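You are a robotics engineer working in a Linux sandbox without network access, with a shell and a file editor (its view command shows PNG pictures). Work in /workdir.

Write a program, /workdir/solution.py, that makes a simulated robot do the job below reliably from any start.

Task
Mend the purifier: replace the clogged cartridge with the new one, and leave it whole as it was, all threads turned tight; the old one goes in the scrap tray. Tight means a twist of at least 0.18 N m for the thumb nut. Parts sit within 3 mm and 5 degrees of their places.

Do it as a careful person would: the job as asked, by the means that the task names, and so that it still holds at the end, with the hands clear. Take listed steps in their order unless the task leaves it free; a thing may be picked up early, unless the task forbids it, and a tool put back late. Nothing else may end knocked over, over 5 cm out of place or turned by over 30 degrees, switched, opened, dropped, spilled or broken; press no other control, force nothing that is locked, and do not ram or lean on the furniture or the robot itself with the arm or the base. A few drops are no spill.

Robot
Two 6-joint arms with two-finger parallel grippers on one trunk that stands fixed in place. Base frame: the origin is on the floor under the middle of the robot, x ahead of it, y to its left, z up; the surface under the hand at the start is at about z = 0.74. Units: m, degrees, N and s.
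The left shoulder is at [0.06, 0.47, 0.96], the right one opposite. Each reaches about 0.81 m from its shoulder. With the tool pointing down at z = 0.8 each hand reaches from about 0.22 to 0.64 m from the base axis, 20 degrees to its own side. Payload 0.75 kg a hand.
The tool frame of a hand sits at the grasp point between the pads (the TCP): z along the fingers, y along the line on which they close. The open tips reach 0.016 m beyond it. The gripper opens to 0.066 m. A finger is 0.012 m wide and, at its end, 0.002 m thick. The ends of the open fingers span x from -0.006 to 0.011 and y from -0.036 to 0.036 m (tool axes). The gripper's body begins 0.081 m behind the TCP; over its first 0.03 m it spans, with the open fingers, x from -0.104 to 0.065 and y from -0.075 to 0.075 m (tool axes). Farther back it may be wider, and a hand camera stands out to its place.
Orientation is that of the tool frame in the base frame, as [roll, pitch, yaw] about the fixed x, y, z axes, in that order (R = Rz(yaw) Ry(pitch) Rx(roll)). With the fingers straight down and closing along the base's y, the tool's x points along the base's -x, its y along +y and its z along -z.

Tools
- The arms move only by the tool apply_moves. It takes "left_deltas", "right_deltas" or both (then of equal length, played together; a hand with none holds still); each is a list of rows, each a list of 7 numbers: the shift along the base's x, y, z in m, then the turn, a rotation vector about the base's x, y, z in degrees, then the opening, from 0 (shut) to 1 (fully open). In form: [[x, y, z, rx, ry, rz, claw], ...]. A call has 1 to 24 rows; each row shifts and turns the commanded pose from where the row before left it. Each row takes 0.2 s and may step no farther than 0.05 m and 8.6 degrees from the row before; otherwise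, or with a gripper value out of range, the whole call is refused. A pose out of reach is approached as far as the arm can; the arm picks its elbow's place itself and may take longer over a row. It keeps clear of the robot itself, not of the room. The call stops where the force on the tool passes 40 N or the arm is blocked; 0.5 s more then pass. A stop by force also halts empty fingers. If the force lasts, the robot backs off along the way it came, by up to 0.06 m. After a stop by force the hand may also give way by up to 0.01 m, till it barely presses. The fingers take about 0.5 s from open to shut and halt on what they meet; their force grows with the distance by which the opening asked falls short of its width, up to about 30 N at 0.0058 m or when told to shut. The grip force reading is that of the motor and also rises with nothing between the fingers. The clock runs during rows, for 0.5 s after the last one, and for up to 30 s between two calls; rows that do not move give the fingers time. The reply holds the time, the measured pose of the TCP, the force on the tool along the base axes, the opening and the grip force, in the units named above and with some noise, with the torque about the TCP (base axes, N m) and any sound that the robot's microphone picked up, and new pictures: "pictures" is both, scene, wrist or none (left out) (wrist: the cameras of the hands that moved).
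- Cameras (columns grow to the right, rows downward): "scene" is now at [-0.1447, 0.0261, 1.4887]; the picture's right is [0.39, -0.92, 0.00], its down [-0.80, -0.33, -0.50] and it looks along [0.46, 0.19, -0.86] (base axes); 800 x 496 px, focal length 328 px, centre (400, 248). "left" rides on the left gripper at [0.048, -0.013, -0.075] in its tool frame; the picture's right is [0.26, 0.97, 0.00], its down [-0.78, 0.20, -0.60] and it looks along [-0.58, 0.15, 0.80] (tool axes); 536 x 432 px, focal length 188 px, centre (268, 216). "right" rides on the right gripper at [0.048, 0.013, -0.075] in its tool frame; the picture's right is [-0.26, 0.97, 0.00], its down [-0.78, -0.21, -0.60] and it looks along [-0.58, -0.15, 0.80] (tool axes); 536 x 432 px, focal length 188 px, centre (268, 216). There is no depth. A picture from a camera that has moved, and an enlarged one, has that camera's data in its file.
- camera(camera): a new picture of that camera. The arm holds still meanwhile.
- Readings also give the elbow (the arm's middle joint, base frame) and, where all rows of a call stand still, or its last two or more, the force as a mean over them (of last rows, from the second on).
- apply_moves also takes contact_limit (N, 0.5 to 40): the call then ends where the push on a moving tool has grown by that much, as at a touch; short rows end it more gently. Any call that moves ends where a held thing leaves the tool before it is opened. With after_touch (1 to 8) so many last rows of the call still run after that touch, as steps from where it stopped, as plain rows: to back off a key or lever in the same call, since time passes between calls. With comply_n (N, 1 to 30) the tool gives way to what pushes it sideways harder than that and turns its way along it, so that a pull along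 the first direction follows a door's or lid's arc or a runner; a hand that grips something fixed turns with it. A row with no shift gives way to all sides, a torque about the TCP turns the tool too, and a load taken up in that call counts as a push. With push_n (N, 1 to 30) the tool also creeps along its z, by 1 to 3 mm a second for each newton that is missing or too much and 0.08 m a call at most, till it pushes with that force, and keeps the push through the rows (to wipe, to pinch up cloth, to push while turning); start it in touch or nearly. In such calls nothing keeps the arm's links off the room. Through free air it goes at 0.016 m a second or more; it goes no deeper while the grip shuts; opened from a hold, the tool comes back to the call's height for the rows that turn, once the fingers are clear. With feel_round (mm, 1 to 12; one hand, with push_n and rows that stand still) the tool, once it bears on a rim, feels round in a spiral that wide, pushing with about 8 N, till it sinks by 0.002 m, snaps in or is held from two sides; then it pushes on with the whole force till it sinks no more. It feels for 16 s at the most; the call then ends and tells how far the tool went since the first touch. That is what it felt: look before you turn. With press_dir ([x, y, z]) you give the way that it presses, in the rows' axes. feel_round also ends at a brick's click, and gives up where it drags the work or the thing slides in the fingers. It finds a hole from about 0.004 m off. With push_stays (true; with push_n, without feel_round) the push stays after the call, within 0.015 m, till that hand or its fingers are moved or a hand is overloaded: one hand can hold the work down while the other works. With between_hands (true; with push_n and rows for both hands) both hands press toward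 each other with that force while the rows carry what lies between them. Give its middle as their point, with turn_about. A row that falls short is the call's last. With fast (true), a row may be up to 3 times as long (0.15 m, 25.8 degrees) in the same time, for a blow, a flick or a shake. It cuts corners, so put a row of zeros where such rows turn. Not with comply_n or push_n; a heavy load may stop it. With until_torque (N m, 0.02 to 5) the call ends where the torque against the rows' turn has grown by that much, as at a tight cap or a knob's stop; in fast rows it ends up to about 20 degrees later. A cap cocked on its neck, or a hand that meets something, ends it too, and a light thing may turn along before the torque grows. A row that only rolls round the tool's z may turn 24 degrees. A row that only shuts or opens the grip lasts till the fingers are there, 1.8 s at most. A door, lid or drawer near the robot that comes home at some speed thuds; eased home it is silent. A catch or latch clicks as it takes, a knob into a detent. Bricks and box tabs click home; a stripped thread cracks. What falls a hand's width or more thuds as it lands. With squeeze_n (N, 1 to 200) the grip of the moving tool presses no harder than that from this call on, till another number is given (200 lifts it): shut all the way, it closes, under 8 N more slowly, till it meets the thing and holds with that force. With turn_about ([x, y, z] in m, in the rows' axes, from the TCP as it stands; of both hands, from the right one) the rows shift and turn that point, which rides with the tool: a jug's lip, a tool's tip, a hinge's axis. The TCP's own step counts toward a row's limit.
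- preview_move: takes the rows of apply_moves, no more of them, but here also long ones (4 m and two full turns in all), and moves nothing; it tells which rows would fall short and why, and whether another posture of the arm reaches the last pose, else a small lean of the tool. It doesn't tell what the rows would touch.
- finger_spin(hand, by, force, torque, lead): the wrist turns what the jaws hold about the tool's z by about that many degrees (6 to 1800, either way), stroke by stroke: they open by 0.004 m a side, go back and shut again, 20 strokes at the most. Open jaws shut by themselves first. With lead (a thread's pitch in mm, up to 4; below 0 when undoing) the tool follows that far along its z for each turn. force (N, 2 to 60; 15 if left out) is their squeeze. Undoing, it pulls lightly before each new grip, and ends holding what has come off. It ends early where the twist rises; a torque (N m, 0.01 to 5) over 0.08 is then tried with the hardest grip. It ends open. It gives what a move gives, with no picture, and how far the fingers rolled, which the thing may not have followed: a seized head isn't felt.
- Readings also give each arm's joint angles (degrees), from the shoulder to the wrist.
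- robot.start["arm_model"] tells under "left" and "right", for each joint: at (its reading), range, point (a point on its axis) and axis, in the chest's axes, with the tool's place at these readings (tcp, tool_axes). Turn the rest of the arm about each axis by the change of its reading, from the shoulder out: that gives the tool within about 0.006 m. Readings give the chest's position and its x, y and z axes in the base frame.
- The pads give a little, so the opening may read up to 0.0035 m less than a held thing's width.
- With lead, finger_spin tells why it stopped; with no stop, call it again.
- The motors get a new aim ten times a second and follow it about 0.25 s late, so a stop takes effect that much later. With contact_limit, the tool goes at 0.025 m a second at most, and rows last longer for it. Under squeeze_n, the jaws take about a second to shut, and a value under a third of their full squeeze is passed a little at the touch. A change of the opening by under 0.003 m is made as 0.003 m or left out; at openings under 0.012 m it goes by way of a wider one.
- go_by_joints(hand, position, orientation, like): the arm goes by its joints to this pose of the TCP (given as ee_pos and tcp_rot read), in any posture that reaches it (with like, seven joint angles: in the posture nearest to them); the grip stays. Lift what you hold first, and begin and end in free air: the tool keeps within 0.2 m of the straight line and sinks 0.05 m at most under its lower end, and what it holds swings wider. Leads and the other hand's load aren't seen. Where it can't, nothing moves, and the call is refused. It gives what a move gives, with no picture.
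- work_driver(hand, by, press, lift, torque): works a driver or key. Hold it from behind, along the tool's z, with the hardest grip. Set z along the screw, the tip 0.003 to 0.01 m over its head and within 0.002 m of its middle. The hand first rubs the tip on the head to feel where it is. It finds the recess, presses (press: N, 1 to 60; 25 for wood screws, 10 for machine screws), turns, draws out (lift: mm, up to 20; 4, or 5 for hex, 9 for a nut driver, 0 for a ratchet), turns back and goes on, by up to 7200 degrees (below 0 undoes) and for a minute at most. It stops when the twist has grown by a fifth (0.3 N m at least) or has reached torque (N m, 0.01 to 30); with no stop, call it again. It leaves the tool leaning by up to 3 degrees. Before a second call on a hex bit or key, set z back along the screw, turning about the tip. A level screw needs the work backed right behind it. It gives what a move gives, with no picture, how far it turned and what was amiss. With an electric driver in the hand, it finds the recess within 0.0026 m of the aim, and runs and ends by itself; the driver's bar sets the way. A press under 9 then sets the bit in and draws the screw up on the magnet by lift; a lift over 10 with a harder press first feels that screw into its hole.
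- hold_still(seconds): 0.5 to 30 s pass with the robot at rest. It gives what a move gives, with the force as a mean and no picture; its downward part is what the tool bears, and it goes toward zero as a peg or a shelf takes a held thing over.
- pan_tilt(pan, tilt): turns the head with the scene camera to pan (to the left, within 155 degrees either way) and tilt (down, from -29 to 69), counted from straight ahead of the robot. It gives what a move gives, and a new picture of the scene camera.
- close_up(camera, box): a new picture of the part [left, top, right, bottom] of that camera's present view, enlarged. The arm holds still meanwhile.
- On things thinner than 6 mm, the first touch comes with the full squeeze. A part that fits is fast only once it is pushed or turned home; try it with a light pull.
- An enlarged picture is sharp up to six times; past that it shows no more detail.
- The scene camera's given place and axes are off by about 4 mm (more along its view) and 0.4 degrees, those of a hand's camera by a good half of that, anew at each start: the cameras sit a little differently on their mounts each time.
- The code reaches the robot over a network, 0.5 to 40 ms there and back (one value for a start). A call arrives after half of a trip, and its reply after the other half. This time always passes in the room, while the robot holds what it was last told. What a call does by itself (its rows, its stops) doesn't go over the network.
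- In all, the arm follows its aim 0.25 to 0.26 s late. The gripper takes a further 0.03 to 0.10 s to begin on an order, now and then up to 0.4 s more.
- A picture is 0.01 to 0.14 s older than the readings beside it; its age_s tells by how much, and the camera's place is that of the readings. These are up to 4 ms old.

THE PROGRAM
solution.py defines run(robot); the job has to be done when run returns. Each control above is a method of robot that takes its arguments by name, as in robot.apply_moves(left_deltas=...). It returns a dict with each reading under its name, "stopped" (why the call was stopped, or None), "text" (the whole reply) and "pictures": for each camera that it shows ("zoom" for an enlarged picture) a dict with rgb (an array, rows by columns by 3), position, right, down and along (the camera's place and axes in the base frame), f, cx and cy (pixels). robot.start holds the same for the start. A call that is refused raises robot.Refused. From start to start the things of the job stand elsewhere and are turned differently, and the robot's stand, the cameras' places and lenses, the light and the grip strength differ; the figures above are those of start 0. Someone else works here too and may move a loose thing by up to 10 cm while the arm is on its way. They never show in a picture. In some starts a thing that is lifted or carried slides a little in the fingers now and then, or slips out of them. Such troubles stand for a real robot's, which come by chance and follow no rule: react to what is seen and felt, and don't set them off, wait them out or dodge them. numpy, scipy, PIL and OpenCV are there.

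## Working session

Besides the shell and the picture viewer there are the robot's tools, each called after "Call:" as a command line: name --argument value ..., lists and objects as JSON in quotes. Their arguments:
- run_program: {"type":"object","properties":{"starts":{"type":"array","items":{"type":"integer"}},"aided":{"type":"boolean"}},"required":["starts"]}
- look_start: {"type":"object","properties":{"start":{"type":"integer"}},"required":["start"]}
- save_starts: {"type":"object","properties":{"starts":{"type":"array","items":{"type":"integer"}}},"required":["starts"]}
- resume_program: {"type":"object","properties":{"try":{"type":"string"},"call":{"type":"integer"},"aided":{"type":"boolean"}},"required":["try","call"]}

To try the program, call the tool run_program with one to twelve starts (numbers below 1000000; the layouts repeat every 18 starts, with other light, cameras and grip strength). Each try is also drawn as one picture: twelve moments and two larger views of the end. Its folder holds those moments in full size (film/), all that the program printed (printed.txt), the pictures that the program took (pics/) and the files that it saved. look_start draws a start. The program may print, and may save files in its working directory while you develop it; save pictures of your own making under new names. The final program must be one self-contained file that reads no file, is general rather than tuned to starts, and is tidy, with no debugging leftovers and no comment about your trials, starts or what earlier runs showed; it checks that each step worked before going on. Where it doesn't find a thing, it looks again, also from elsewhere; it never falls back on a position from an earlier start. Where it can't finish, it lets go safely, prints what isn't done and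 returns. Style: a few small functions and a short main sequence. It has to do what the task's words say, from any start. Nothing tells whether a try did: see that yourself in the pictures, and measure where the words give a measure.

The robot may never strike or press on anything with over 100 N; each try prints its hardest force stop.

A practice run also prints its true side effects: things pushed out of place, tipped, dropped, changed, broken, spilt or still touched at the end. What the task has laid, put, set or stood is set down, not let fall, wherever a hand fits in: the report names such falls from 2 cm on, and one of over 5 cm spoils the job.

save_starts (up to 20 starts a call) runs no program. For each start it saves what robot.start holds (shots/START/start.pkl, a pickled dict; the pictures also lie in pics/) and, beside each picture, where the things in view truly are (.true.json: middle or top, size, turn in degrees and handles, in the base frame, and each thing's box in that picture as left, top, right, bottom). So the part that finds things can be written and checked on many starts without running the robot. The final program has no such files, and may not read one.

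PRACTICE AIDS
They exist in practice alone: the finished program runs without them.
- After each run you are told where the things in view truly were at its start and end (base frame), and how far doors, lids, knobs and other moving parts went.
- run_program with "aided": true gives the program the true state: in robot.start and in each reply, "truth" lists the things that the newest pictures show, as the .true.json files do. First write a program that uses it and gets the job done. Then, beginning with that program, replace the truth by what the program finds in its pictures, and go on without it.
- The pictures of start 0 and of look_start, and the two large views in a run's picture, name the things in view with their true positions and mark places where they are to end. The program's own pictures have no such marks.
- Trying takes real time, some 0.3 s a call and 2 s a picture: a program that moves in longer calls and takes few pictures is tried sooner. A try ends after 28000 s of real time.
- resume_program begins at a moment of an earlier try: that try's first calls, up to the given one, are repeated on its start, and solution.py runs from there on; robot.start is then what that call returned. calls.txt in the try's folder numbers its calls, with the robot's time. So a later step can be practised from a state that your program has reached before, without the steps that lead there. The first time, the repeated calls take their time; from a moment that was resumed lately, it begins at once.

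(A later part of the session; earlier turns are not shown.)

View /workdir/runs/010_start7/film.png

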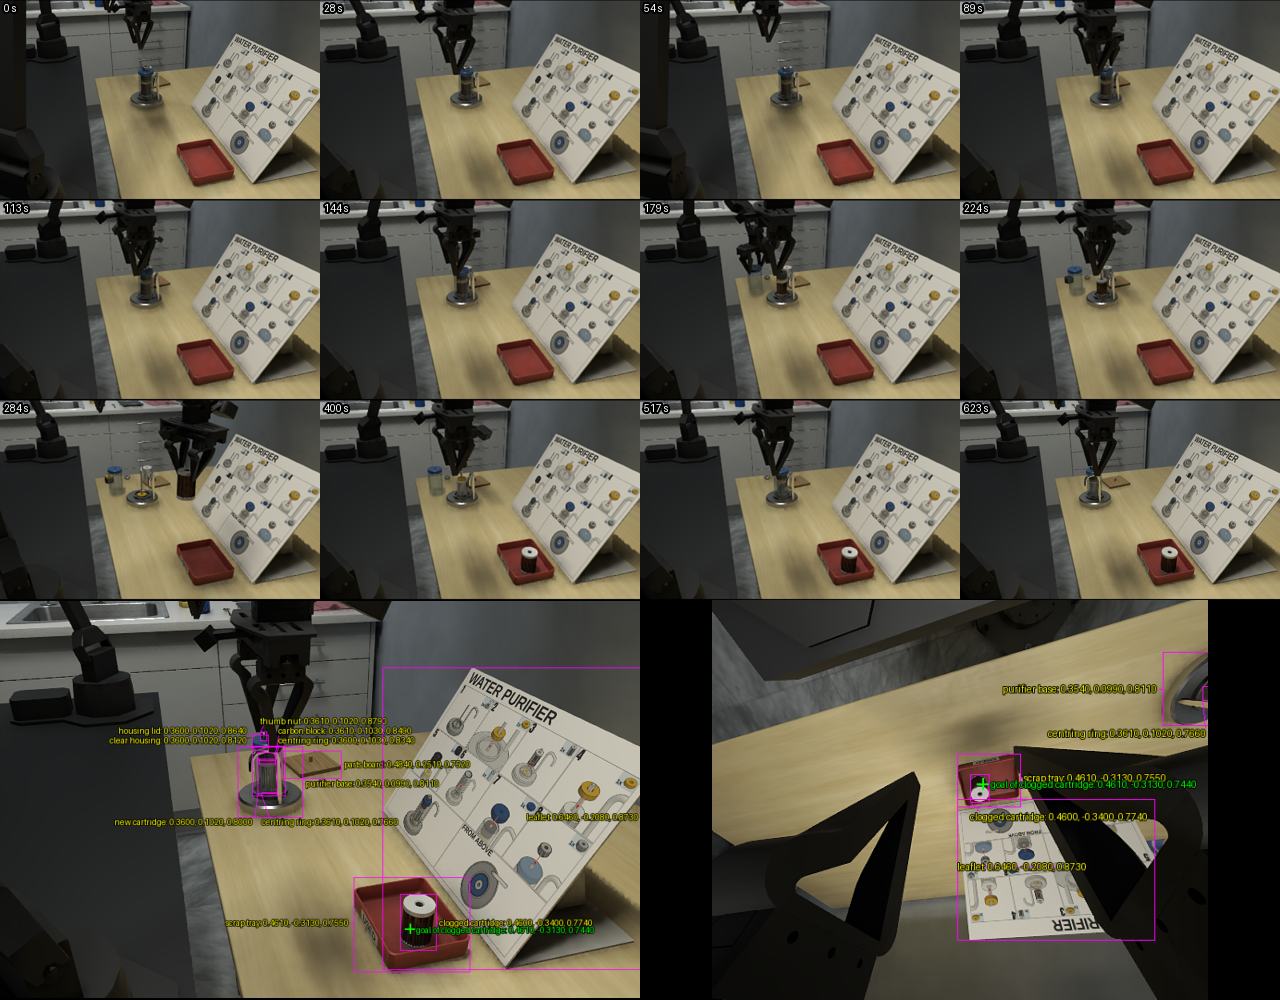

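```bash
cd /workdir && cat > dev/log.sh <<'E'
#!/bin/bash
# log.sh RUN FROM TO
sed -n "$2,$3p" /workdir/runs/$1/out.txt | grep -v -E '^   #[0-9]+ (close_up|camera) *$' | sed -E 's/np.float64//g; s/ +$//; s/, /,/g; s/^ +//; s/purifier base/pb/g; s/thumb nut/nut/g' | cut -c1-${4:-200}
E
chmod +x dev/log.sh; dev/log.sh 010_start7 175 450
```

```text
fit@98 q=0.54 moved=[1.1,-0.8,-1.0] at=[392.3,80.0,139.8] axis=[-5.6,3.0,1000.0]
#99 t=124.7 l p=[393.5,79.7,163.2] F=[4.7,-5.6,-0.2] Mz=0.02 j4=69.0 j7=-162.3 w=0.043
#100 t=125.6 l p=[392.2,79.4,162.9] F=[4.6,-4.4,-1.2] Mz=-0.02 j4=69.2 j7=-162.3 w=0.043
#101 t=126.5 l p=[392.4,80.1,163.1] F=[4.5,-4.8,-0.6] Mz=0.01 j4=69.5 j7=-162.2 w=0.0269
< grip_nut ([0.2,0.1,0.3],[1.1,-0.8,139.7],[('pb',[0.391,0.082,0.811],-118.0,0),('nut',[0.395,0.089,0.885],34.0,0)])
#102 t=129.9 l p=[392.4,80.5,164.4] F=[4.8,-3.9,-1.2] Mz=-0.04 j4=69.5 j7=157.3 w=0.0269
#103 t=131.2 l p=[388.5,83.6,166.4] F=[-4.5,5.8,-18.8] Mz=0.02 j4=69.1 j7=155.1 w=0.0269
#104 t=132.1 l p=[392.4,83.4,166.6] F=[-1.5,2.2,11.5] Mz=0.03 j4=69.2 j7=154.8 w=0.0269
#105 t=133.0 l p=[391.7,81.7,166.3] F=[-0.9,0.8,0.8] Mz=0.0 j4=69.2 j7=155.0 w=0.043
> grip_nut
#106 t=136.3 l p=[390.7,80.5,161.2] F=[-0.9,2.1,0.3] Mz=0.01 j4=69.5 j7=-159.5 w=0.043
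fit@107 q=0.49 moved=[-5.4,6.5,-0.7] at=[385.7,87.2,-0.6] axis=[-2.5,-9.6,1000.0]
fit@108 q=0.51 moved=[-1.0,0.9,-1.3] at=[384.4,86.9,139.6] axis=[-7.6,3.5,1000.0]
#109 t=137.5 l p=[384.4,86.6,163.5] F=[4.2,-4.2,0.2] Mz=0.03 j4=73.1 j7=-161.8 w=0.043
#110 t=139.0 l p=[384.4,87.4,163.3] F=[2.0,-1.3,-3.1] Mz=0.0 j4=73.5 j7=-162.0 w=0.0265
< grip_nut ([0.1,0.4,0.7],[-1.0,0.9,140.2],[('pb',[0.384,0.089,0.811],-120.0,0),('nut',[0.388,0.096,0.886],-40.0,0)])
#111 t=142.3 l p=[385.6,88.6,164.6] F=[4.1,-4.1,0.3] Mz=0.0 j4=73.4 j7=157.3 w=0.0262
#112 t=143.6 l p=[385.5,88.6,172.5] F=[1.6,0.4,-3.2] Mz=0.01 j4=72.2 j7=154.6 w=0.0262
> set_down  left
#113 t=144.5 l p=[384.9,89.0,190.1] F=[0.0,1.2,-3.0] Mz=0.0 j4=70.5 j7=154.5 w=0.0262
#114 t=149.6 l p=[370.5,319.1,190.8] F=[4.9,-2.2,-0.6] Mz=-0.01 j4=113.3 j7=-2.2 w=0.0262
#115 t=151.2 l p=[371.0,318.1,58.4] F=[1.0,-0.6,1.6] Mz=0.01 j4=121.5 j7=-1.8 w=0.0262
> see_held  left
fit@116 q=0.43 moved=[-3.0,0.6,1.7] at=[367.9,319.1,36.4] axis=[10.7,0.1,999.9]
#117 t=152.8 l p=[373.8,318.1,29.6] F=[0.4,0.7,1.3] Mz=0.0 j4=121.6 j7=-1.5 w=0.0262
> lower left
#118 t=153.7 l p=[374.4,318.5,25.5] F=[1.6,-0.8,1.3] Mz=0.05 j4=122.1 j7=-1.4 w=0.0262
#119 t=154.6 l p=[374.3,318.5,23.9] F=[-1.0,0.7,10.0] Mz=0.01 j4=122.2 j7=-1.2 w=0.0262
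#120 t=155.5 l p=[374.3,318.5,23.2] F=[-4.7,2.3,20.7] Mz=0.01 j4=122.2 j7=-1.1 w=0.0262
< lower (1.2,[370.0,320.0,0.0],[3.1,-0.5,22.1])
#121 t=156.4 l p=[376.4,317.3,23.6] F=[-3.9,1.6,0.5] Mz=-0.05 j4=121.6 j7=-1.9 w=0.0262
#122 t=157.4 l p=[376.7,317.6,23.6] F=[-1.0,0.5,1.3] Mz=0.03 j4=121.6 j7=-1.9 w=0.0432
#123 t=159.1 l p=[378.2,317.1,70.4] F=[0.2,-0.1,-3.2] Mz=-0.02 j4=120.7 j7=-1.5 w=0.0432
fit@124 q=0.46 moved=[1.3,0.0,-1.9] at=[374.9,318.2,-0.4] axis=[-0.1,-1.4,1000.0]
> pick  left housing with its lid
#125 t=160.1 l p=[378.3,316.7,70.7] F=[0.5,0.2,-3.6] Mz=-0.02 j4=120.7 j7=-1.6 w=0.066
#126 t=161.6 l p=[376.1,317.6,183.6] F=[0.2,-1.7,-2.8] Mz=-0.03 j4=113.3 j7=-2.1 w=0.066
#127 t=163.7 l p=[385.2,83.7,223.9] F=[-4.4,4.9,-1.9] Mz=0.0 j4=63.9 j7=-1.9 w=0.066
fit@128 q=0.62 moved=[0.6,1.2,1.3] at=[386.1,87.1,0.7] axis=[-9.0,4.4,999.9]
#129 t=165.4 l p=[386.4,84.5,157.9] F=[0.6,-0.7,1.7] Mz=0.02 j4=72.2 j7=-1.9 w=0.066
fit@130 q=0.63 moved=[1.1,-1.0,0.1] at=[386.0,86.7,0.8] axis=[-7.5,3.4,1000.0]
#131 t=167.0 l p=[387.1,84.9,143.0] F=[1.2,-0.6,0.9] Mz=0.01 j4=73.6 j7=-1.9 w=0.066
#132 t=168.3 l p=[387.6,85.4,126.5] F=[0.8,-1.2,1.9] Mz=-0.01 j4=74.8 j7=-2.2 w=0.066
> close_on  left housing with its lid
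#133 t=169.7 l p=[387.8,85.2,126.1] F=[1.4,-3.0,9.6] Mz=-0.03 j4=74.9 j7=-2.2 w=0.0568
< close_on ([3.4,0.3,103.3],[-0.5,-2.8,-1000.0])
#134 t=173.8 l p=[388.7,86.3,251.0] F=[-2.0,1.9,-2.5] Mz=0.0 j4=58.2 j7=-2.3 w=0.0568
> set_down  left
#135 t=174.8 l p=[388.6,86.8,266.9] F=[-4.8,5.0,-4.1] Mz=-0.01 j4=54.9 j7=-2.5 w=0.0568
#136 t=176.3 l p=[304.5,179.2,267.7] F=[3.8,-4.2,0.5] Mz=0.0 j4=95.2 j7=-2.2 w=0.0568
#137 t=177.8 l p=[302.4,176.2,138.4] F=[0.2,-0.2,0.5] Mz=0.01 j4=109.8 j7=-1.8 w=0.0568
> see_held  left
fit@138 q=0.76 moved=[-0.8,-0.8,0.5] at=[300.1,177.9,35.6] axis=[0.6,2.4,1000.0]
#139 t=179.4 l p=[302.7,176.3,112.0] F=[-0.6,-0.4,1.2] Mz=0.0 j4=111.2 j7=-2.1 w=0.0568
> lower left
#140 t=180.3 l p=[302.8,177.7,107.6] F=[0.1,-1.2,0.9] Mz=0.0 j4=112.0 j7=-2.3 w=0.0568
#141 t=181.3 l p=[303.0,177.7,104.4] F=[0.4,0.3,7.7] Mz=-0.03 j4=112.1 j7=-2.3 w=0.0568
#142 t=182.2 l p=[303.5,177.3,104.2] F=[-0.3,2.6,15.9] Mz=-0.02 j4=112.1 j7=-2.3 w=0.0568
< lower (1.4,[300.0,180.0,0.0],[3.2,-0.9,102.8])
#143 t=183.1 l p=[303.9,176.7,104.5] F=[-0.3,1.0,0.2] Mz=0.04 j4=111.7 j7=-2.2 w=0.0568
#144 t=183.8 l p=[304.2,176.7,104.5] F=[-1.7,1.2,0.7] Mz=0.02 j4=111.7 j7=-2.2 w=0.066
#145 t=185.5 l p=[304.5,175.9,151.4] F=[0.7,-0.3,-3.2] Mz=-0.02 j4=108.6 j7=-2.4 w=0.066
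fit@146 q=0.76 moved=[-1.0,1.6,0.2] at=[300.6,180.5,2.0] axis=[6.0,-1.8,1000.0]
> pick  left carbon block
#147 t=186.6 l p=[305.3,176.2,151.8] F=[0.4,-0.9,-2.0] Mz=0.01 j4=108.6 j7=-2.4 w=0.0559
#148 t=187.5 l p=[305.0,176.5,182.2] F=[-0.1,-1.9,-3.6] Mz=0.0 j4=105.8 j7=-2.5 w=0.0559
#149 t=189.0 l p=[385.7,85.0,219.7] F=[-4.8,4.9,-2.4] Mz=-0.01 j4=64.5 j7=-2.1 w=0.0559
fit@150 q=0.61 moved=[0.4,-0.1,-2.0] at=[385.4,87.0,-1.2] axis=[0.9,-2.4,1000.0]
#151 t=190.7 l p=[388.8,84.6,150.4] F=[0.0,-1.0,1.3] Mz=0.0 j4=72.5 j7=-2.4 w=0.0559
fit@152 q=0.66 moved=[0.2,-0.0,1.0] at=[385.7,86.7,-0.2] axis=[-0.5,-1.7,1000.0]
#153 t=192.2 l p=[388.6,85.0,135.0] F=[0.8,-1.9,1.5] Mz=-0.04 j4=74.0 j7=-2.4 w=0.0559
#154 t=193.6 l p=[388.2,84.7,119.8] F=[0.2,0.2,2.2] Mz=0.0 j4=75.2 j7=-2.3 w=0.0559
> close_on  left carbon block
#155 t=195.0 l p=[388.2,84.9,118.8] F=[0.7,0.1,6.3] Mz=-0.01 j4=75.4 j7=-2.1 w=0.0382
< close_on ([3.0,-0.0,21.0],[-2.4,2.6,-1000.0])
#156 t=197.1 l p=[387.6,85.2,169.6] F=[0.1,-0.3,-3.5] Mz=0.0 j4=70.8 j7=-2.0 w=0.0382
> set_down  left
#157 t=198.0 l p=[387.1,85.3,183.4] F=[0.0,-0.9,-3.3] Mz=-0.02 j4=69.0 j7=-2.0 w=0.0382
#158 t=200.3 l p=[292.6,309.4,188.4] F=[3.7,-2.9,-0.3] Mz=0.01 j4=126.9 j7=27.9 w=0.0382
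#159 t=201.9 l p=[292.7,309.8,52.6] F=[1.2,0.0,1.9] Mz=0.01 j4=135.9 j7=27.5 w=0.0382
> see_held  left
fit@160 q=0.79 moved=[-0.4,0.3,1.1] at=[289.3,310.3,32.7] axis=[1.6,1.0,1000.0]
#161 t=203.5 l p=[293.1,307.7,28.5] F=[-0.3,0.0,1.4] Mz=-0.01 j4=135.9 j7=27.4 w=0.0382
> lower left
#162 t=204.4 l p=[294.7,308.9,24.5] F=[1.1,0.1,2.2] Mz=0.02 j4=135.9 j7=27.8 w=0.0382
#163 t=205.3 l p=[293.7,309.6,20.6] F=[-0.2,0.4,1.6] Mz=0.02 j4=136.0 j7=27.6 w=0.0382
#164 t=206.2 l p=[294.4,309.3,19.7] F=[-3.8,3.8,20.4] Mz=0.09 j4=136.0 j7=27.7 w=0.0382
< lower (-0.3,[290.0,310.0,0.0],[3.4,0.3,19.9])
#165 t=207.2 l p=[294.3,309.3,19.7] F=[-2.5,1.8,7.3] Mz=0.0 j4=135.9 j7=27.7 w=0.0382
#166 t=208.1 l p=[294.3,309.5,19.6] F=[0.4,-0.2,1.6] Mz=0.01 j4=135.9 j7=28.0 w=0.0561
#167 t=209.8 l p=[296.9,307.4,67.2] F=[-0.5,-0.5,-3.5] Mz=-0.07 j4=134.9 j7=27.7 w=0.0561
fit@168 q=0.83 moved=[-0.2,-0.1,0.9] at=[290.7,309.8,0.7] axis=[-4.1,1.8,1000.0]
> pick  left centring ring
#169 t=210.8 l p=[297.2,307.2,67.5] F=[-0.3,-0.3,-3.1] Mz=-0.01 j4=134.8 j7=27.7 w=0.0501
#170 t=212.3 l p=[295.3,308.3,182.6] F=[-0.5,0.3,-3.4] Mz=0.01 j4=126.6 j7=27.8 w=0.0501
#171 t=214.7 l p=[385.6,86.5,208.4] F=[-5.6,5.2,-1.0] Mz=0.01 j4=66.2 j7=-2.1 w=0.0501
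fit@172 q=0.62 moved=[-0.2,0.6,-1.0] at=[385.4,87.1,-1.2] axis=[-1.3,0.9,1000.0]
#173 t=216.3 l p=[386.9,85.3,139.7] F=[0.9,-1.6,2.0] Mz=0.04 j4=73.6 j7=-1.9 w=0.0501
fit@174 q=0.65 moved=[0.2,-0.5,0.3] at=[385.4,86.7,-0.8] axis=[0.6,-1.0,1000.0]
#175 t=217.8 l p=[388.0,83.5,125.2] F=[0.9,-0.2,1.6] Mz=-0.02 j4=74.3 j7=-1.9 w=0.0501
#176 t=219.2 l p=[387.8,84.2,108.9] F=[0.9,0.5,1.7] Mz=0.02 j4=75.8 j7=-1.9 w=0.0501
> close_on  left centring ring
#177 t=220.6 l p=[387.9,84.2,108.4] F=[2.0,-1.6,7.3] Mz=0.0 j4=75.9 j7=-1.9 w=0.0322
< close_on ([3.4,-0.0,19.2],[-0.5,1.3,-1000.0])
#178 t=222.9 l p=[388.2,84.9,167.3] F=[-0.9,-0.8,-2.8] Mz=-0.04 j4=70.7 j7=-2.4 w=0.0322
> set_down  left
#179 t=223.8 l p=[387.6,84.9,182.7] F=[-0.4,0.5,-2.0] Mz=-0.01 j4=69.1 j7=-2.5 w=0.0322
#180 t=226.6 l p=[294.2,309.6,186.2] F=[3.1,-2.9,0.2] Mz=0.01 j4=126.9 j7=42.1 w=0.0322
#181 t=228.1 l p=[296.9,309.9,75.7] F=[1.1,-0.5,1.9] Mz=0.03 j4=134.4 j7=42.8 w=0.0322
> see_held  left
fit@182 q=0.86 moved=[-0.7,0.4,2.0] at=[292.9,309.8,58.4] axis=[-0.1,-2.4,1000.0]
#183 t=229.7 l p=[294.8,309.4,47.9] F=[1.4,0.5,1.8] Mz=0.01 j4=135.6 j7=42.2 w=0.0322
> lower left
#184 t=230.6 l p=[294.8,309.4,43.1] F=[0.6,-0.7,1.7] Mz=0.0 j4=135.7 j7=42.2 w=0.0322
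#185 t=231.5 l p=[294.8,309.7,39.7] F=[0.0,0.0,4.5] Mz=0.06 j4=135.7 j7=42.2 w=0.0322
#186 t=232.4 l p=[295.7,309.3,39.4] F=[-3.3,2.4,21.0] Mz=0.07 j4=135.8 j7=42.5 w=0.0322
< lower (-0.5,[290.7,309.8,22.7],[4.1,0.5,17.3])
#187 t=233.3 l p=[297.3,308.2,39.6] F=[-3.0,1.7,4.2] Mz=-0.02 j4=135.3 j7=42.6 w=0.0322
#188 t=234.3 l p=[297.4,308.6,39.2] F=[-2.0,2.4,1.1] Mz=0.0 j4=135.2 j7=42.6 w=0.0501
#189 t=236.0 l p=[297.6,308.2,85.3] F=[-1.1,-0.9,-3.8] Mz=-0.02 j4=133.9 j7=42.0 w=0.0501
fit@190 q=0.92 moved=[0.1,0.1,1.2] at=[293.3,308.0,23.5] axis=[0.3,0.4,1000.0]
> pick  left clogged cartridge
#191 t=236.8 l p=[298.3,307.8,86.2] F=[1.8,-1.2,-1.9] Mz=0.01 j4=133.9 j7=42.5 w=0.0561
#192 t=238.1 l p=[295.8,309.0,183.8] F=[0.8,-0.4,-3.8] Mz=-0.05 j4=126.7 j7=42.3 w=0.0561
#193 t=240.8 l p=[386.8,86.5,181.8] F=[-4.6,5.7,-0.5] Mz=0.0 j4=69.5 j7=-1.8 w=0.0561
fit@194 q=0.62 moved=[0.2,0.1,-0.5] at=[385.7,86.7,-1.3] axis=[-7.4,5.3,1000.0]
#195 t=242.4 l p=[386.6,85.1,114.2] F=[0.6,-1.0,1.8] Mz=0.02 j4=75.7 j7=-2.4 w=0.0561
fit@196 q=0.61 moved=[0.9,-0.7,0.8] at=[385.5,86.7,-0.5] axis=[-2.4,2.5,1000.0]
#197 t=243.9 l p=[387.5,83.9,100.9] F=[-0.2,-1.1,2.1] Mz=-0.04 j4=76.2 j7=-2.1 w=0.0561
#198 t=245.3 l p=[387.3,84.5,84.3] F=[1.2,-1.4,0.8] Mz=0.0 j4=77.3 j7=-2.1 w=0.0561
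> close_on  left clogged cartridge
#199 t=246.7 l p=[387.6,84.9,83.3] F=[1.9,-2.0,7.0] Mz=0.01 j4=77.4 j7=-2.0 w=0.0375
< close_on ([3.0,-0.0,53.8],[1.2,0.8,-1000.0])
#200 t=250.7 l p=[386.8,85.6,201.5] F=[0.6,-0.2,-2.7] Mz=0.01 j4=66.9 j7=-2.1 w=0.0375
> scrap  clogged cartridge
> hand_over  left
#201 t=251.6 r p=[282.1,-339.5,320.1] F=[-2.5,-1.5,-2.3] Mz=0.02 j4=109.8 j7=30.2 w=0.066
#202 t=252.3 r p=[282.2,-339.4,320.2] F=[-1.9,-1.3,-1.5] Mz=0.01 j4=109.8 j7=30.2 w=0.066
#203 t=253.2 l p=[386.1,87.0,215.5] F=[-0.1,-1.0,-2.9] Mz=0.04 j4=65.4 j7=-2.2 w=0.0375
#204 t=257.9 l p=[313.1,22.0,294.3] F=[3.0,-3.2,-3.6] Mz=-0.11 j4=118.3 j7=-54.8 w=0.0375
#205 t=263.1 r p=[308.2,-137.8,295.1] F=[4.3,1.1,-2.0] Mz=0.13 j4=134.0 j7=38.4 w=0.066
fit@206 q=0.65 moved=[11.7,4.4,-0.7] at=[321.8,32.6,293.5] axis=[-30.7,-998.5,45.6]
#207 t=264.7 r p=[317.8,-81.2,303.1] F=[-2.8,-1.6,-0.3] Mz=0.1 j4=126.0 j7=39.7 w=0.066
fit@208 q=0.50 moved=[-1.4,2.2,0.0] at=[320.3,34.8,293.5] axis=[-15.5,-998.9,44.1]
#209 t=265.9 r p=[317.8,-51.3,295.5] F=[-2.3,-1.5,1.0] Mz=0.0 j4=121.6 j7=39.9 w=0.066
fit@210 q=0.45 moved=[-0.3,0.2,0.1] at=[320.0,35.0,293.6] axis=[-10.9,-999.2,37.9]
#211 t=267.4 r p=[319.3,-37.1,294.5] F=[-2.2,-3.1,1.4] Mz=0.14 j4=119.3 j7=39.9 w=0.066
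#212 t=268.7 r p=[319.5,-20.6,293.0] F=[-2.6,-2.8,0.2] Mz=0.13 j4=116.9 j7=39.8 w=0.066
> close_on  right clogged cartridge
#213 t=270.1 r p=[320.2,-20.1,293.2] F=[-3.2,-3.6,1.6] Mz=0.12 j4=116.7 j7=39.8 w=0.0375
< close_on ([2.9,-0.5,55.0],[-8.5,11.1,-999.9])
#214 t=271.0 l p=[312.8,23.2,294.7] F=[1.8,-0.4,-2.7] Mz=-0.03 j4=118.6 j7=-55.0 w=0.066
#215 t=272.9 l p=[310.7,92.1,295.8] F=[3.3,-3.1,-2.7] Mz=0.12 j4=128.7 j7=-55.6 w=0.066
#216 t=278.3 l p=[280.7,340.0,321.5] F=[3.5,-1.6,3.4] Mz=-0.01 j4=111.3 j7=29.7 w=0.066
#217 t=283.6 r p=[389.3,-348.6,290.5] F=[4.4,1.0,0.3] Mz=0.0 j4=97.6 j7=-0.2 w=0.0375
#218 t=284.3 r p=[389.4,-349.1,290.4] F=[3.8,1.6,0.5] Mz=-0.02 j4=97.7 j7=-0.2 w=0.0375
> tray_middle
< tray_middle (array([ 0.435,-0.275, 0.744]),(0.025))
#220 t=286.7 r p=[307.3,-99.2,313.7] F=[-2.5,-3.9,-2.2] Mz=0.04 j4=67.7 j7=55.3 w=0.0375
> tray_middle
< tray_middle (array([ 0.415,-0.365, 0.744]),(0.0158113883008419))
#222 t=288.2 r p=[359.3,-220.2,320.5] F=[3.6,3.1,1.0] Mz=-0.01 j4=90.5 j7=44.2 w=0.0375
> tray_middle
< tray_middle (array([ 0.46 ,-0.345, 0.744]),(0.05))
> set_down  right
#224 t=290.2 r p=[464.9,-343.3,218.9] F=[-3.2,-1.4,-0.5] Mz=-0.01 j4=90.0 j7=-0.4 w=0.0375
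#225 t=291.7 r p=[463.2,-343.2,92.4] F=[0.4,-0.7,2.3] Mz=0.01 j4=101.0 j7=-1.5 w=0.0375
> see_held  right
fit@226 q=0.55 moved=[-1.1,-0.4,1.0] at=[459.1,-344.6,38.4] axis=[4.1,32.0,999.5]
#227 t=293.3 r p=[464.5,-345.6,67.5] F=[0.5,0.7,1.7] Mz=0.03 j4=102.6 j7=-2.8 w=0.0375
> lower right
#228 t=294.2 r p=[463.9,-345.4,63.5] F=[0.4,0.3,1.3] Mz=0.04 j4=102.8 j7=-3.9 w=0.0375
#229 t=295.1 r p=[464.5,-345.2,61.3] F=[-2.0,-1.4,7.1] Mz=0.03 j4=102.8 j7=-3.9 w=0.0375
#230 t=296.0 r p=[465.6,-345.1,61.0] F=[-3.0,-0.7,11.9] Mz=0.06 j4=102.8 j7=-3.9 w=0.0375
< lower (3.0,[460.0,-345.0,4.0],[4.1,-0.5,54.0])
#231 t=297.0 r p=[467.1,-344.6,61.7] F=[-3.1,-1.0,0.0] Mz=0.0 j4=102.2 j7=-3.9 w=0.0375
#232 t=297.9 r p=[467.7,-344.2,62.8] F=[-3.6,-0.7,0.6] Mz=0.02 j4=101.9 j7=-3.9 w=0.0566
#233 t=299.6 r p=[468.8,-345.2,108.0] F=[0.3,0.8,-3.5] Mz=-0.04 j4=100.0 j7=-3.8 w=0.0566
fit@234 q=0.71 moved=[-1.1,-0.9,-1.0] at=[462.3,-344.8,6.7] axis=[-6.7,-2.6,1000.0]
#235 t=301.0 r p=[468.4,-345.5,182.9] F=[-0.5,0.6,-1.9] Mz=-0.02 j4=94.5 j7=-3.0 w=0.0566
#236 t=303.1 r p=[277.0,-344.4,321.6] F=[3.4,1.6,0.7] Mz=0.0 j4=111.0 j7=29.5 w=0.0566
> pick  left new cartridge
#237 t=304.1 l p=[279.2,340.6,321.0] F=[2.0,-1.9,0.1] Mz=0.03 j4=111.7 j7=29.7 w=0.0559
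#238 t=306.2 l p=[454.1,259.3,176.8] F=[-3.9,2.1,1.0] Mz=-0.01 j4=88.6 j7=-1.8 w=0.0559
#239 t=307.1 l p=[456.3,259.8,163.0] F=[1.2,-0.2,1.6] Mz=0.05 j4=89.6 j7=-2.2 w=0.0559
fit@240 q=0.84 moved=[0.7,0.8,2.1] at=[454.6,262.4,12.4] axis=[-5.1,-0.0,1000.0]
#241 t=308.4 l p=[456.5,260.6,99.0] F=[0.0,0.3,0.6] Mz=0.02 j4=94.1 j7=-2.1 w=0.0559
fit@242 q=0.71 moved=[0.4,-0.4,-1.7] at=[455.0,262.0,10.8] axis=[-3.3,0.2,1000.0]
#243 t=309.8 l p=[458.9,261.1,81.7] F=[0.8,-0.4,1.2] Mz=0.0 j4=94.6 j7=-2.1 w=0.0559
#244 t=311.1 l p=[459.8,261.8,64.9] F=[0.6,-1.1,1.3] Mz=0.03 j4=95.5 j7=-1.8 w=0.0559
> close_on  left new cartridge
#245 t=312.2 l p=[459.8,262.0,64.5] F=[-1.0,0.1,4.1] Mz=0.0 j4=95.6 j7=-1.7 w=0.038
< close_on ([4.6,-0.2,53.7],[-4.5,3.5,-1000.0])
#246 t=313.8 l p=[458.7,262.6,92.9] F=[-0.2,-0.7,-4.0] Mz=0.0 j4=94.6 j7=-2.2 w=0.038
> thread  new cartridge
> over_rod
#247 t=315.3 l p=[456.4,263.9,217.2] F=[-0.5,-0.6,-2.3] Mz=0.0 j4=84.5 j7=-2.5 w=0.038
#248 t=317.2 l p=[387.5,84.6,219.8] F=[-1.0,2.7,-1.5] Mz=-0.01 j4=64.0 j7=-2.2 w=0.038
> see_held  left
fit@249 q=0.57 moved=[0.3,-0.9,-0.2] at=[384.6,87.4,165.9] axis=[-1.3,-8.5,1000.0]
fit@250 q=0.66 moved=[0.3,0.1,-1.2] at=[385.5,87.1,-1.7] axis=[1.1,-0.8,1000.0]
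#251 t=318.6 l p=[389.7,84.9,207.5] F=[1.4,-1.5,1.3] Mz=0.02 j4=65.9 j7=-2.4 w=0.038
fit@252 q=0.67 moved=[-0.4,0.2,0.2] at=[385.2,87.2,-1.5] axis=[1.5,-1.1,1000.0]
#253 t=319.6 l p=[389.4,85.4,206.8] F=[1.0,-1.4,1.9] Mz=-0.02 j4=66.1 j7=-2.4 w=0.038
fit@254 q=0.67 moved=[0.1,-0.0,-0.1] at=[385.5,87.0,-1.6] axis=[1.1,-1.1,1000.0]
#255 t=320.8 l p=[389.6,85.0,199.6] F=[0.9,-0.9,1.7] Mz=0.0 j4=67.3 j7=-2.4 w=0.038
< over_rod ([1.0,0.3,147.3],[('pb',[0.384,0.09,0.811],-119.0,0),('new cartridge',[0.389,0.097,0.914],38.0,0),('nut',[0.371,0.327,0.747],142.0,0)])
> lower left
#256 t=321.7 l p=[387.8,83.9,194.3] F=[-0.9,1.4,-0.1] Mz=-0.01 j4=67.3 j7=-2.3 w=0.038
#257 t=322.6 l p=[387.7,84.1,192.8] F=[1.7,-2.5,-0.8] Mz=0.0 j4=67.7 j7=-2.3 w=0.038
#258 t=323.5 l p=[388.2,83.9,190.2] F=[3.8,-3.3,-0.4] Mz=-0.01 j4=68.1 j7=-2.3 w=0.038
#259 t=324.4 l p=[388.1,83.9,183.3] F=[0.4,-0.3,1.7] Mz=-0.02 j4=69.2 j7=-2.3 w=0.038
#260 t=325.4 l p=[388.7,84.0,179.5] F=[0.7,-0.9,2.2] Mz=-0.02 j4=69.5 j7=-2.3 w=0.038
#261 t=326.3 l p=[388.6,84.0,176.0] F=[0.8,0.0,2.1] Mz=-0.01 j4=69.9 j7=-2.3 w=0.038
#262 t=327.2 l p=[388.8,84.1,171.3] F=[0.5,-0.3,1.7] Mz=0.0 j4=70.4 j7=-2.3 w=0.038
#263 t=328.1 l p=[388.7,83.9,167.9] F=[0.2,-0.2,2.3] Mz=-0.01 j4=70.8 j7=-2.3 w=0.038
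#264 t=329.0 l p=[389.1,84.5,163.3] F=[0.2,0.1,1.3] Mz=-0.01 j4=71.1 j7=-2.3 w=0.038
#265 t=330.0 l p=[389.1,84.3,160.0] F=[0.8,-0.5,1.3] Mz=-0.02 j4=71.4 j7=-2.3 w=0.038
#266 t=330.9 l p=[389.1,83.9,156.0] F=[0.1,0.1,1.7] Mz=-0.02 j4=71.6 j7=-2.3 w=0.038
#267 t=331.8 l p=[389.1,83.9,155.0] F=[1.0,-0.4,1.9] Mz=0.01 j4=71.7 j7=-2.3 w=0.038
< lower (72.6,[385.7,86.8,28.4],[3.7,-0.6,54.0])
#268 t=342.1 l p=[388.9,83.9,84.7] F=[-2.1,1.8,-0.5] Mz=-0.04 j4=76.4 j7=-2.3 w=0.038 {'push_n': 6,'feel_round': 4,'press_dir': [0,0,-1]} stopped in row 3 (left hand): it sank and bears again,or is he
> lower left
#269 t=343.1 l p=[389.1,83.7,84.5] F=[1.1,-1.0,11.3] Mz=0.02 j4=77.4 j7=-2.3 w=0.038
< lower (2.2,[385.7,86.5,28.4],[3.7,-0.6,54.0])
#270 t=344.0 l p=[389.0,83.7,84.6] F=[-4.5,6.0,1.4] Mz=0.03 j4=77.2 j7=-2.3 w=0.038
#271 t=344.9 l p=[389.1,83.4,83.2] F=[-3.3,4.2,1.4] Mz=-0.01 j4=76.8 j7=-2.3 w=0.0559
#272 t=347.0 l p=[388.4,85.1,163.3] F=[0.1,0.3,-2.4] Mz=0.02 j4=71.2 j7=-2.3 w=0.0559
fit@273 q=0.66 moved=[-0.3,0.1,0.5] at=[385.3,86.9,-1.1] axis=[1.8,-2.4,1000.0]
> pick  left centring ring
#274 t=348.1 l p=[388.3,85.0,163.9] F=[0.9,-1.6,-2.5] Mz=0.03 j4=71.2 j7=-2.3 w=0.0499
#275 t=349.0 l p=[387.7,86.0,182.4] F=[-0.5,-0.3,-1.7] Mz=0.0 j4=69.7 j7=-2.3 w=0.0499
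#276 t=351.3 l p=[297.9,305.1,187.0] F=[3.5,-2.3,0.3] Mz=0.03 j4=125.6 j7=27.7 w=0.0499
#277 t=352.4 l p=[296.9,307.5,141.7] F=[0.5,-0.8,2.4] Mz=0.0 j4=129.8 j7=27.9 w=0.0499
fit@278 q=0.89 moved=[-0.2,0.2,0.8] at=[293.1,308.3,24.3] axis=[0.3,0.6,1000.0]
#279 t=353.7 l p=[298.3,307.0,74.7] F=[-0.2,-1.3,1.8] Mz=0.0 j4=134.0 j7=27.8 w=0.0499
fit@280 q=0.89 moved=[0.2,-0.3,-1.3] at=[293.3,308.0,23.0] axis=[0.4,1.4,1000.0]
#281 t=355.1 l p=[297.7,307.1,58.9] F=[0.1,-0.8,1.6] Mz=-0.02 j4=134.6 j7=27.2 w=0.0499
#282 t=356.4 l p=[298.0,307.4,42.4] F=[1.5,-1.9,1.8] Mz=0.02 j4=134.9 j7=27.2 w=0.0499
> close_on  left centring ring
```

```bash
cd /workdir && dev/log.sh 010_start7 450 721 | grep -v -E "^(> see_held|> close_on|> over_rod|> lower)" | awk '/> start_nut/{f=1} f || /^[<>]|push_n|stopped/' | cut -c1-210
```

```text
< close_on ([5.3,-0.1,19.3],[-4.1,5.3,-1000.0])
> thread  centring ring
< over_rod ([0.1,-0.2,147.0],[('pb',[0.384,0.09,0.811],-119.0,0),('new cartridge',[0.388,0.096,0.8],38.0,0),('nut',[0.371,0.327,0.747],142.0,0)])
< lower (52.9,[385.6,86.4,88.8],[4.7,-1.0,20.1])
#296 t=374.4 l p=[389.1,83.3,110.7] F=[-0.1,1.1,1.1] Mz=-0.01 j4=75.8 j7=-1.8 w=0.0327 {'push_n': 6,'feel_round': 4,'press_dir': [0,0,-1]} stopped in row 3 (left hand): it sank and bears again,or is h
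< lower (1.7,[385.6,86.1,88.8],[4.7,-1.0,20.1])
> pick  left carbon block
< close_on ([4.0,-0.0,20.5],[6.9,1.9,-1000.0])
> thread  carbon block
< over_rod ([0.5,-0.2,147.6],[('pb',[0.384,0.09,0.811],-119.0,0),('new cartridge',[0.388,0.096,0.8],39.0,0),('nut',[0.371,0.327,0.747],142.0,0)])
< lower (1.8,[385.7,86.9,96.9],[3.8,-1.0,21.0])
> pick  left housing with its lid
< close_on ([4.7,-0.0,103.2],[-5.4,0.4,-1000.0])
> thread  housing with its lid
< over_rod ([1.7,0.0,52.3],[('pb',[0.384,0.09,0.811],-119.0,0),('new cartridge',[0.388,0.096,0.8],39.0,0),('nut',[0.371,0.327,0.747],142.0,0)])
< lower (25.4,[385.5,86.8,20.6],[4.7,-0.7,103.3])
#360 t=455.8 l p=[393.0,77.4,134.3] F=[-10.9,10.4,9.6] Mz=0.01 j4=71.5 j7=-3.4 w=0.0568 {'push_n': 6,'feel_round': 4,'press_dir': [0,0,-1]}   [('the left tool went since the first touch',[0.001,-0.004
< lower (10.8,[389.3,79.4,20.6],[4.7,-0.7,103.3])
#362 t=473.4 l p=[393.3,76.1,132.9] F=[2.9,-0.6,7.7] Mz=-0.01 j4=70.3 j7=-4.1 w=0.0564 {'push_n': 6,'feel_round': 4,'press_dir': [0,0,-1]}   [('the left tool went since the first touch',[-0.0041,0.001
< lower (9.0,[390.5,80.7,20.6],[4.7,-0.7,103.3])
#364 t=491.0 l p=[394.5,77.0,132.7] F=[-10.8,7.5,9.3] Mz=0.12 j4=71.7 j7=0.2 w=0.0561 {'push_n': 6,'feel_round': 4,'press_dir': [0,0,-1]}   [('the left tool went since the first touch',[0.0013,0.0002,
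< lower (9.2,[390.7,77.7,20.6],[4.7,-0.7,103.3])
#366 t=506.6 l p=[389.5,83.3,131.8] F=[4.4,-6.3,6.9] Mz=-0.06 j4=74.0 j7=-3.9 w=0.0561 {'push_n': 6,'feel_round': 4,'press_dir': [0,0,-1]}   [('the left tool went since the first touch',[-0.0062,0.008
< lower (-0.2,[387.1,86.8,20.6],[4.7,-0.7,103.3])
> pick  left nut
< close_on ([0.8,0.0,21.7],[0.2,-3.6,-1000.0])
> start_nut  nut
#385 t=526.7 l p=[364.7,321.7,190.1] F=[0.0,-0.5,-3.3] Mz=-0.01 j4=115.1 j7=-2.2 w=0.0262
#386 t=531.9 l p=[376.8,88.9,190.8] F=[-4.0,4.2,-2.3] Mz=-0.02 j4=75.1 j7=158.4 w=0.026
fit@387 q=0.40 moved=[-1.9,2.1,-2.0] at=[375.6,89.5,167.2] axis=[-21.1,34.1,999.2]
fit@388 q=0.65 moved=[0.4,0.9,0.4] at=[384.3,87.1,1.2] axis=[-5.0,-1.7,1000.0]
#389 t=533.9 l p=[381.3,88.2,175.2] F=[-3.7,4.2,-1.5] Mz=0.02 j4=74.0 j7=158.1 w=0.026
fit@390 q=0.66 moved=[0.4,0.0,-0.6] at=[384.1,86.9,0.6] axis=[-4.8,-0.7,1000.0]
#391 t=535.2 l p=[383.1,87.5,167.9] F=[-4.3,5.0,-1.9] Mz=-0.02 j4=73.3 j7=158.1 w=0.026
< over_rod ([0.1,-0.1,145.6],[('pb',[0.382,0.089,0.811],-122.0,0),('new cartridge',[0.387,0.095,0.8],26.0,0),('nut',[0.384,0.097,0.89],-83.0,0)])
#392 t=536.1 l p=[384.7,86.1,164.9] F=[-0.6,0.4,3.4] Mz=-0.03 j4=73.6 j7=158.0 w=0.026
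#393 t=537.0 l p=[384.8,86.1,164.8] F=[2.2,-2.1,11.7] Mz=0.02 j4=73.6 j7=158.0 w=0.026
< lower (0.6,[383.4,86.8,142.6],[0.8,0.0,21.7])
#394 t=542.3 l p=[384.8,86.3,163.3] F=[2.2,-3.3,11.9] Mz=0.05 j4=72.1 j7=-123.2 w=0.0262
#395 t=543.5 l p=[384.8,86.2,163.0] F=[3.5,-2.4,11.7] Mz=0.02 j4=73.1 j7=-159.1 w=0.0262
#396 t=544.4 l p=[383.7,86.7,159.4] F=[1.4,-0.4,1.2] Mz=-0.03 j4=73.3 j7=-159.5 w=0.0432
> tighten
> grip_nut
#397 t=547.7 l p=[381.8,87.0,149.7] F=[3.2,-5.0,-0.5] Mz=0.03 j4=73.4 j7=158.9 w=0.0432
fit@398 q=0.53 moved=[1.0,0.9,-1.9] at=[384.5,87.7,-1.3] axis=[3.8,1.7,1000.0]
fit@399 q=0.50 moved=[-1.4,-1.7,-0.2] at=[383.6,86.3,141.1] axis=[-1.0,1.0,1000.0]
#400 t=548.9 l p=[383.0,84.9,164.4] F=[1.3,-4.1,-2.3] Mz=-0.01 j4=72.7 j7=157.6 w=0.0432
#401 t=549.8 l p=[383.4,86.2,162.3] F=[4.4,-5.8,0.0] Mz=0.01 j4=73.3 j7=157.9 w=0.0432
#402 t=550.7 l p=[384.2,86.7,162.5] F=[3.2,-3.8,-1.3] Mz=0.01 j4=73.3 j7=157.9 w=0.0269
< grip_nut ([0.6,0.4,-1.6],[-1.4,-1.7,142.5],[('pb',[0.382,0.09,0.811],-122.0,0),('nut',[0.386,0.096,0.886],-41.0,0)])
#403 t=554.0 l p=[379.0,87.7,162.3] F=[-0.4,-1.6,0.1] Mz=0.01 j4=73.1 j7=-158.6 w=0.0269 {'until_torque': 0.2}
#404 t=555.0 l p=[382.9,87.4,162.4] F=[5.0,-4.5,-1.5] Mz=0.02 j4=73.2 j7=-158.8 w=0.043
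> grip_nut
#405 t=558.3 l p=[384.4,88.0,162.7] F=[5.8,-6.6,-0.8] Mz=0.01 j4=73.3 j7=158.4 w=0.043
fit@406 q=0.63 moved=[-6.9,1.1,1.8] at=[378.1,89.1,0.5] axis=[-3.0,3.5,1000.0]
fit@407 q=0.54 moved=[0.6,-1.1,0.0] at=[378.3,88.4,140.0] axis=[-2.6,1.3,1000.0]
#408 t=559.5 l p=[379.0,88.5,162.1] F=[5.1,-5.9,0.6] Mz=0.01 j4=74.8 j7=158.0 w=0.043
#409 t=560.4 l p=[378.3,88.4,162.2] F=[3.5,-4.3,-0.9] Mz=0.0 j4=74.8 j7=157.7 w=0.0262
< grip_nut ([-0.0,-0.0,-0.8],[0.6,-1.1,139.5],[('pb',[0.375,0.092,0.811],-128.0,0),('nut',[0.38,0.098,0.885],2.0,0)])
#410 t=563.8 l p=[374.0,88.0,162.8] F=[-1.5,-0.7,0.0] Mz=0.03 j4=74.4 j7=-158.8 w=0.026 {'until_torque': 0.2}
#411 t=564.7 l p=[377.4,90.0,163.1] F=[1.5,-2.0,-1.2] Mz=-0.02 j4=74.4 j7=-159.1 w=0.043
> grip_nut
#412 t=568.2 l p=[378.1,88.3,162.4] F=[4.4,-5.8,-0.8] Mz=-0.02 j4=74.7 j7=158.9 w=0.043
fit@413 q=0.64 moved=[-5.4,0.9,-0.3] at=[372.3,90.4,0.2] axis=[-4.6,0.6,1000.0]
fit@414 q=0.62 moved=[0.5,-0.9,0.9] at=[372.2,89.6,139.8] axis=[-3.2,3.2,1000.0]
#415 t=569.4 l p=[372.7,89.6,162.9] F=[4.9,-4.8,-0.3] Mz=0.0 j4=76.5 j7=157.9 w=0.043
#416 t=571.2 l p=[372.6,90.6,163.3] F=[4.5,-5.6,0.9] Mz=-0.02 j4=76.6 j7=157.8 w=0.0269
< grip_nut ([0.4,1.0,0.5],[0.5,-0.9,139.7],[('pb',[0.369,0.094,0.811],-136.0,0),('nut',[0.374,0.099,0.884],48.0,0)])
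#417 t=574.7 l p=[367.8,89.4,164.0] F=[0.4,-1.2,2.9] Mz=0.0 j4=76.0 j7=-159.1 w=0.0269 {'until_torque': 0.2}
#418 t=575.6 l p=[369.2,89.4,164.1] F=[0.0,-1.1,-1.9] Mz=0.0 j4=76.1 j7=-159.2 w=0.0428
> grip_nut
#419 t=578.9 l p=[372.5,89.3,163.5] F=[5.1,-5.9,-0.4] Mz=0.02 j4=76.0 j7=158.9 w=0.0428
fit@420 q=0.62 moved=[-5.1,1.8,0.3] at=[366.6,92.2,0.4] axis=[-2.3,-4.5,1000.0]
fit@421 q=0.60 moved=[0.2,-0.7,-0.4] at=[366.5,90.9,138.3] axis=[-4.1,5.3,1000.0]
#422 t=580.1 l p=[367.2,90.5,161.3] F=[6.3,-5.8,0.1] Mz=0.03 j4=77.7 j7=157.9 w=0.0428
#423 t=581.0 l p=[367.1,90.6,161.4] F=[4.6,-6.2,0.6] Mz=-0.02 j4=77.8 j7=157.6 w=0.0262
< grip_nut ([0.7,-0.3,0.0],[0.2,-0.7,137.9],[('pb',[0.362,0.096,0.811],-143.0,0),('nut',[0.368,0.1,0.883],90.0,0)])
#424 t=584.3 l p=[365.0,90.8,162.1] F=[1.5,-4.0,-0.2] Mz=0.0 j4=77.3 j7=-158.5 w=0.026 {'until_torque': 0.2}
#425 t=585.2 l p=[365.1,88.7,161.3] F=[3.8,-5.4,-0.9] Mz=-0.01 j4=77.5 j7=-159.2 w=0.043
> grip_nut
#426 t=588.6 l p=[366.5,90.3,162.1] F=[3.1,-3.9,-1.3] Mz=0.0 j4=78.2 j7=158.9 w=0.043
fit@427 q=0.64 moved=[-2.9,0.9,0.3] at=[363.3,92.6,0.7] axis=[-4.1,-5.6,1000.0]
fit@428 q=0.58 moved=[0.5,-0.6,0.5] at=[363.3,91.2,137.8] axis=[-5.0,6.9,1000.0]
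#429 t=589.7 l p=[363.1,90.4,161.4] F=[4.4,-5.5,-0.5] Mz=0.02 j4=78.6 j7=158.2 w=0.043
#430 t=590.6 l p=[364.0,91.4,160.9] F=[4.0,-4.8,0.1] Mz=0.0 j4=79.1 j7=157.8 w=0.0269
< grip_nut ([0.8,0.1,0.1],[0.5,-0.6,137.1],[('pb',[0.359,0.097,0.811],-147.0,0),('nut',[0.365,0.101,0.882],137.0,0)])
#431 t=594.0 l p=[360.9,91.7,161.6] F=[1.2,-2.8,1.4] Mz=0.05 j4=78.9 j7=-158.7 w=0.0269 {'until_torque': 0.2}
#432 t=594.9 l p=[359.9,90.6,161.8] F=[0.5,-0.5,-1.4] Mz=-0.03 j4=78.9 j7=-159.3 w=0.0428
> grip_nut
#433 t=598.2 l p=[362.7,90.6,160.7] F=[3.2,-3.5,-1.3] Mz=0.03 j4=78.8 j7=158.9 w=0.0428
fit@434 q=0.65 moved=[-3.5,1.0,-0.2] at=[359.3,92.8,0.4] axis=[-8.2,-6.1,999.9]
fit@435 q=0.52 moved=[1.3,-0.3,-0.2] at=[359.5,91.7,136.5] axis=[-6.4,6.2,1000.0]
#436 t=599.4 l p=[359.9,90.8,159.9] F=[3.2,-3.9,-1.4] Mz=0.03 j4=79.9 j7=157.3 w=0.0428
#437 t=600.3 l p=[358.3,92.9,159.4] F=[3.1,-3.9,-0.7] Mz=-0.02 j4=80.1 j7=157.9 w=0.0428
#438 t=601.2 l p=[359.3,91.1,161.2] F=[-3.1,4.1,-0.9] Mz=-0.01 j4=79.7 j7=157.9 w=0.0428
#439 t=602.6 l p=[360.4,91.5,161.3] F=[-1.6,2.2,2.0] Mz=-0.03 j4=79.7 j7=157.9 w=0.0262
< grip_nut ([0.9,-0.4,1.8],[1.3,-0.3,136.0],[('pb',[0.355,0.098,0.811],-151.0,0),('nut',[0.361,0.102,0.88],179.0,0)])
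#440 t=606.0 l p=[361.5,90.9,159.6] F=[0.4,1.0,7.2] Mz=0.26 j4=78.9 j7=-157.1 w=0.0262 {'until_torque': 0.2}
#441 t=606.9 l p=[360.9,89.6,159.5] F=[-0.2,0.5,0.4] Mz=-0.02 j4=78.9 j7=-158.8 w=0.0432
> grip_nut
#442 t=610.2 l p=[360.4,88.8,152.2] F=[4.3,-6.1,-0.5] Mz=0.03 j4=79.3 j7=158.8 w=0.0432
fit@443 q=0.64 moved=[0.7,1.0,-0.3] at=[359.0,93.0,0.1] axis=[-7.5,-4.1,1000.0]
fit@444 q=0.52 moved=[1.5,-0.4,-0.2] at=[359.5,92.1,135.1] axis=[-6.2,7.2,1000.0]
#445 t=611.4 l p=[357.9,93.5,157.0] F=[3.3,-6.1,-0.7] Mz=0.02 j4=80.8 j7=158.1 w=0.0432
#446 t=612.3 l p=[359.8,90.9,159.1] F=[-3.2,4.4,-0.4] Mz=0.03 j4=80.0 j7=157.9 w=0.0432
#447 t=613.2 l p=[359.0,91.7,157.8] F=[3.7,-5.0,0.1] Mz=0.04 j4=80.3 j7=157.8 w=0.0432
#448 t=614.2 l p=[360.0,92.3,157.6] F=[3.2,-5.4,0.0] Mz=-0.03 j4=80.3 j7=157.8 w=0.0269
< grip_nut ([0.6,0.1,-0.5],[1.5,-0.4,135.0],[('pb',[0.355,0.098,0.811],-150.0,0),('nut',[0.361,0.102,0.879],-130.0,0)])
#449 t=615.2 l p=[359.4,93.1,157.8] F=[-0.6,1.1,1.6] Mz=-0.24 j4=80.3 j7=129.5 w=0.0262 {'until_torque': 0.2} stopped in row 3 (left hand): the torque grew by the amount asked; the commanded pose is n
#450 t=616.0 l p=[359.4,93.1,157.8] F=[-2.0,2.0,-0.6] Mz=0.0 j4=80.3 j7=129.6 w=0.026
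#451 t=616.7 l p=[359.4,93.2,157.8] F=[0.6,-0.2,0.4] Mz=0.24 j4=80.3 j7=129.1 w=0.026
#452 t=617.4 l p=[359.5,93.2,157.7] F=[-1.0,0.2,0.4] Mz=0.32 j4=80.3 j7=127.4 w=0.0262
#453 t=618.3 l p=[360.7,93.5,157.7] F=[0.2,-0.8,0.5] Mz=0.01 j4=80.3 j7=125.3 w=0.0432
#454 t=619.2 l p=[359.1,94.9,180.8] F=[0.6,-0.2,-1.7] Mz=-0.06 j4=78.4 j7=126.9 w=0.0432
#455 t=622.5 l p=[276.0,345.2,331.7] F=[3.5,-1.7,2.4] Mz=0.03 j4=108.9 j7=28.1 w=0.0432
#456 t=623.5 r p=[281.0,-341.1,318.2] F=[-2.7,-2.5,-2.6] Mz=0.04 j4=110.4 j7=29.6 w=0.0566
```

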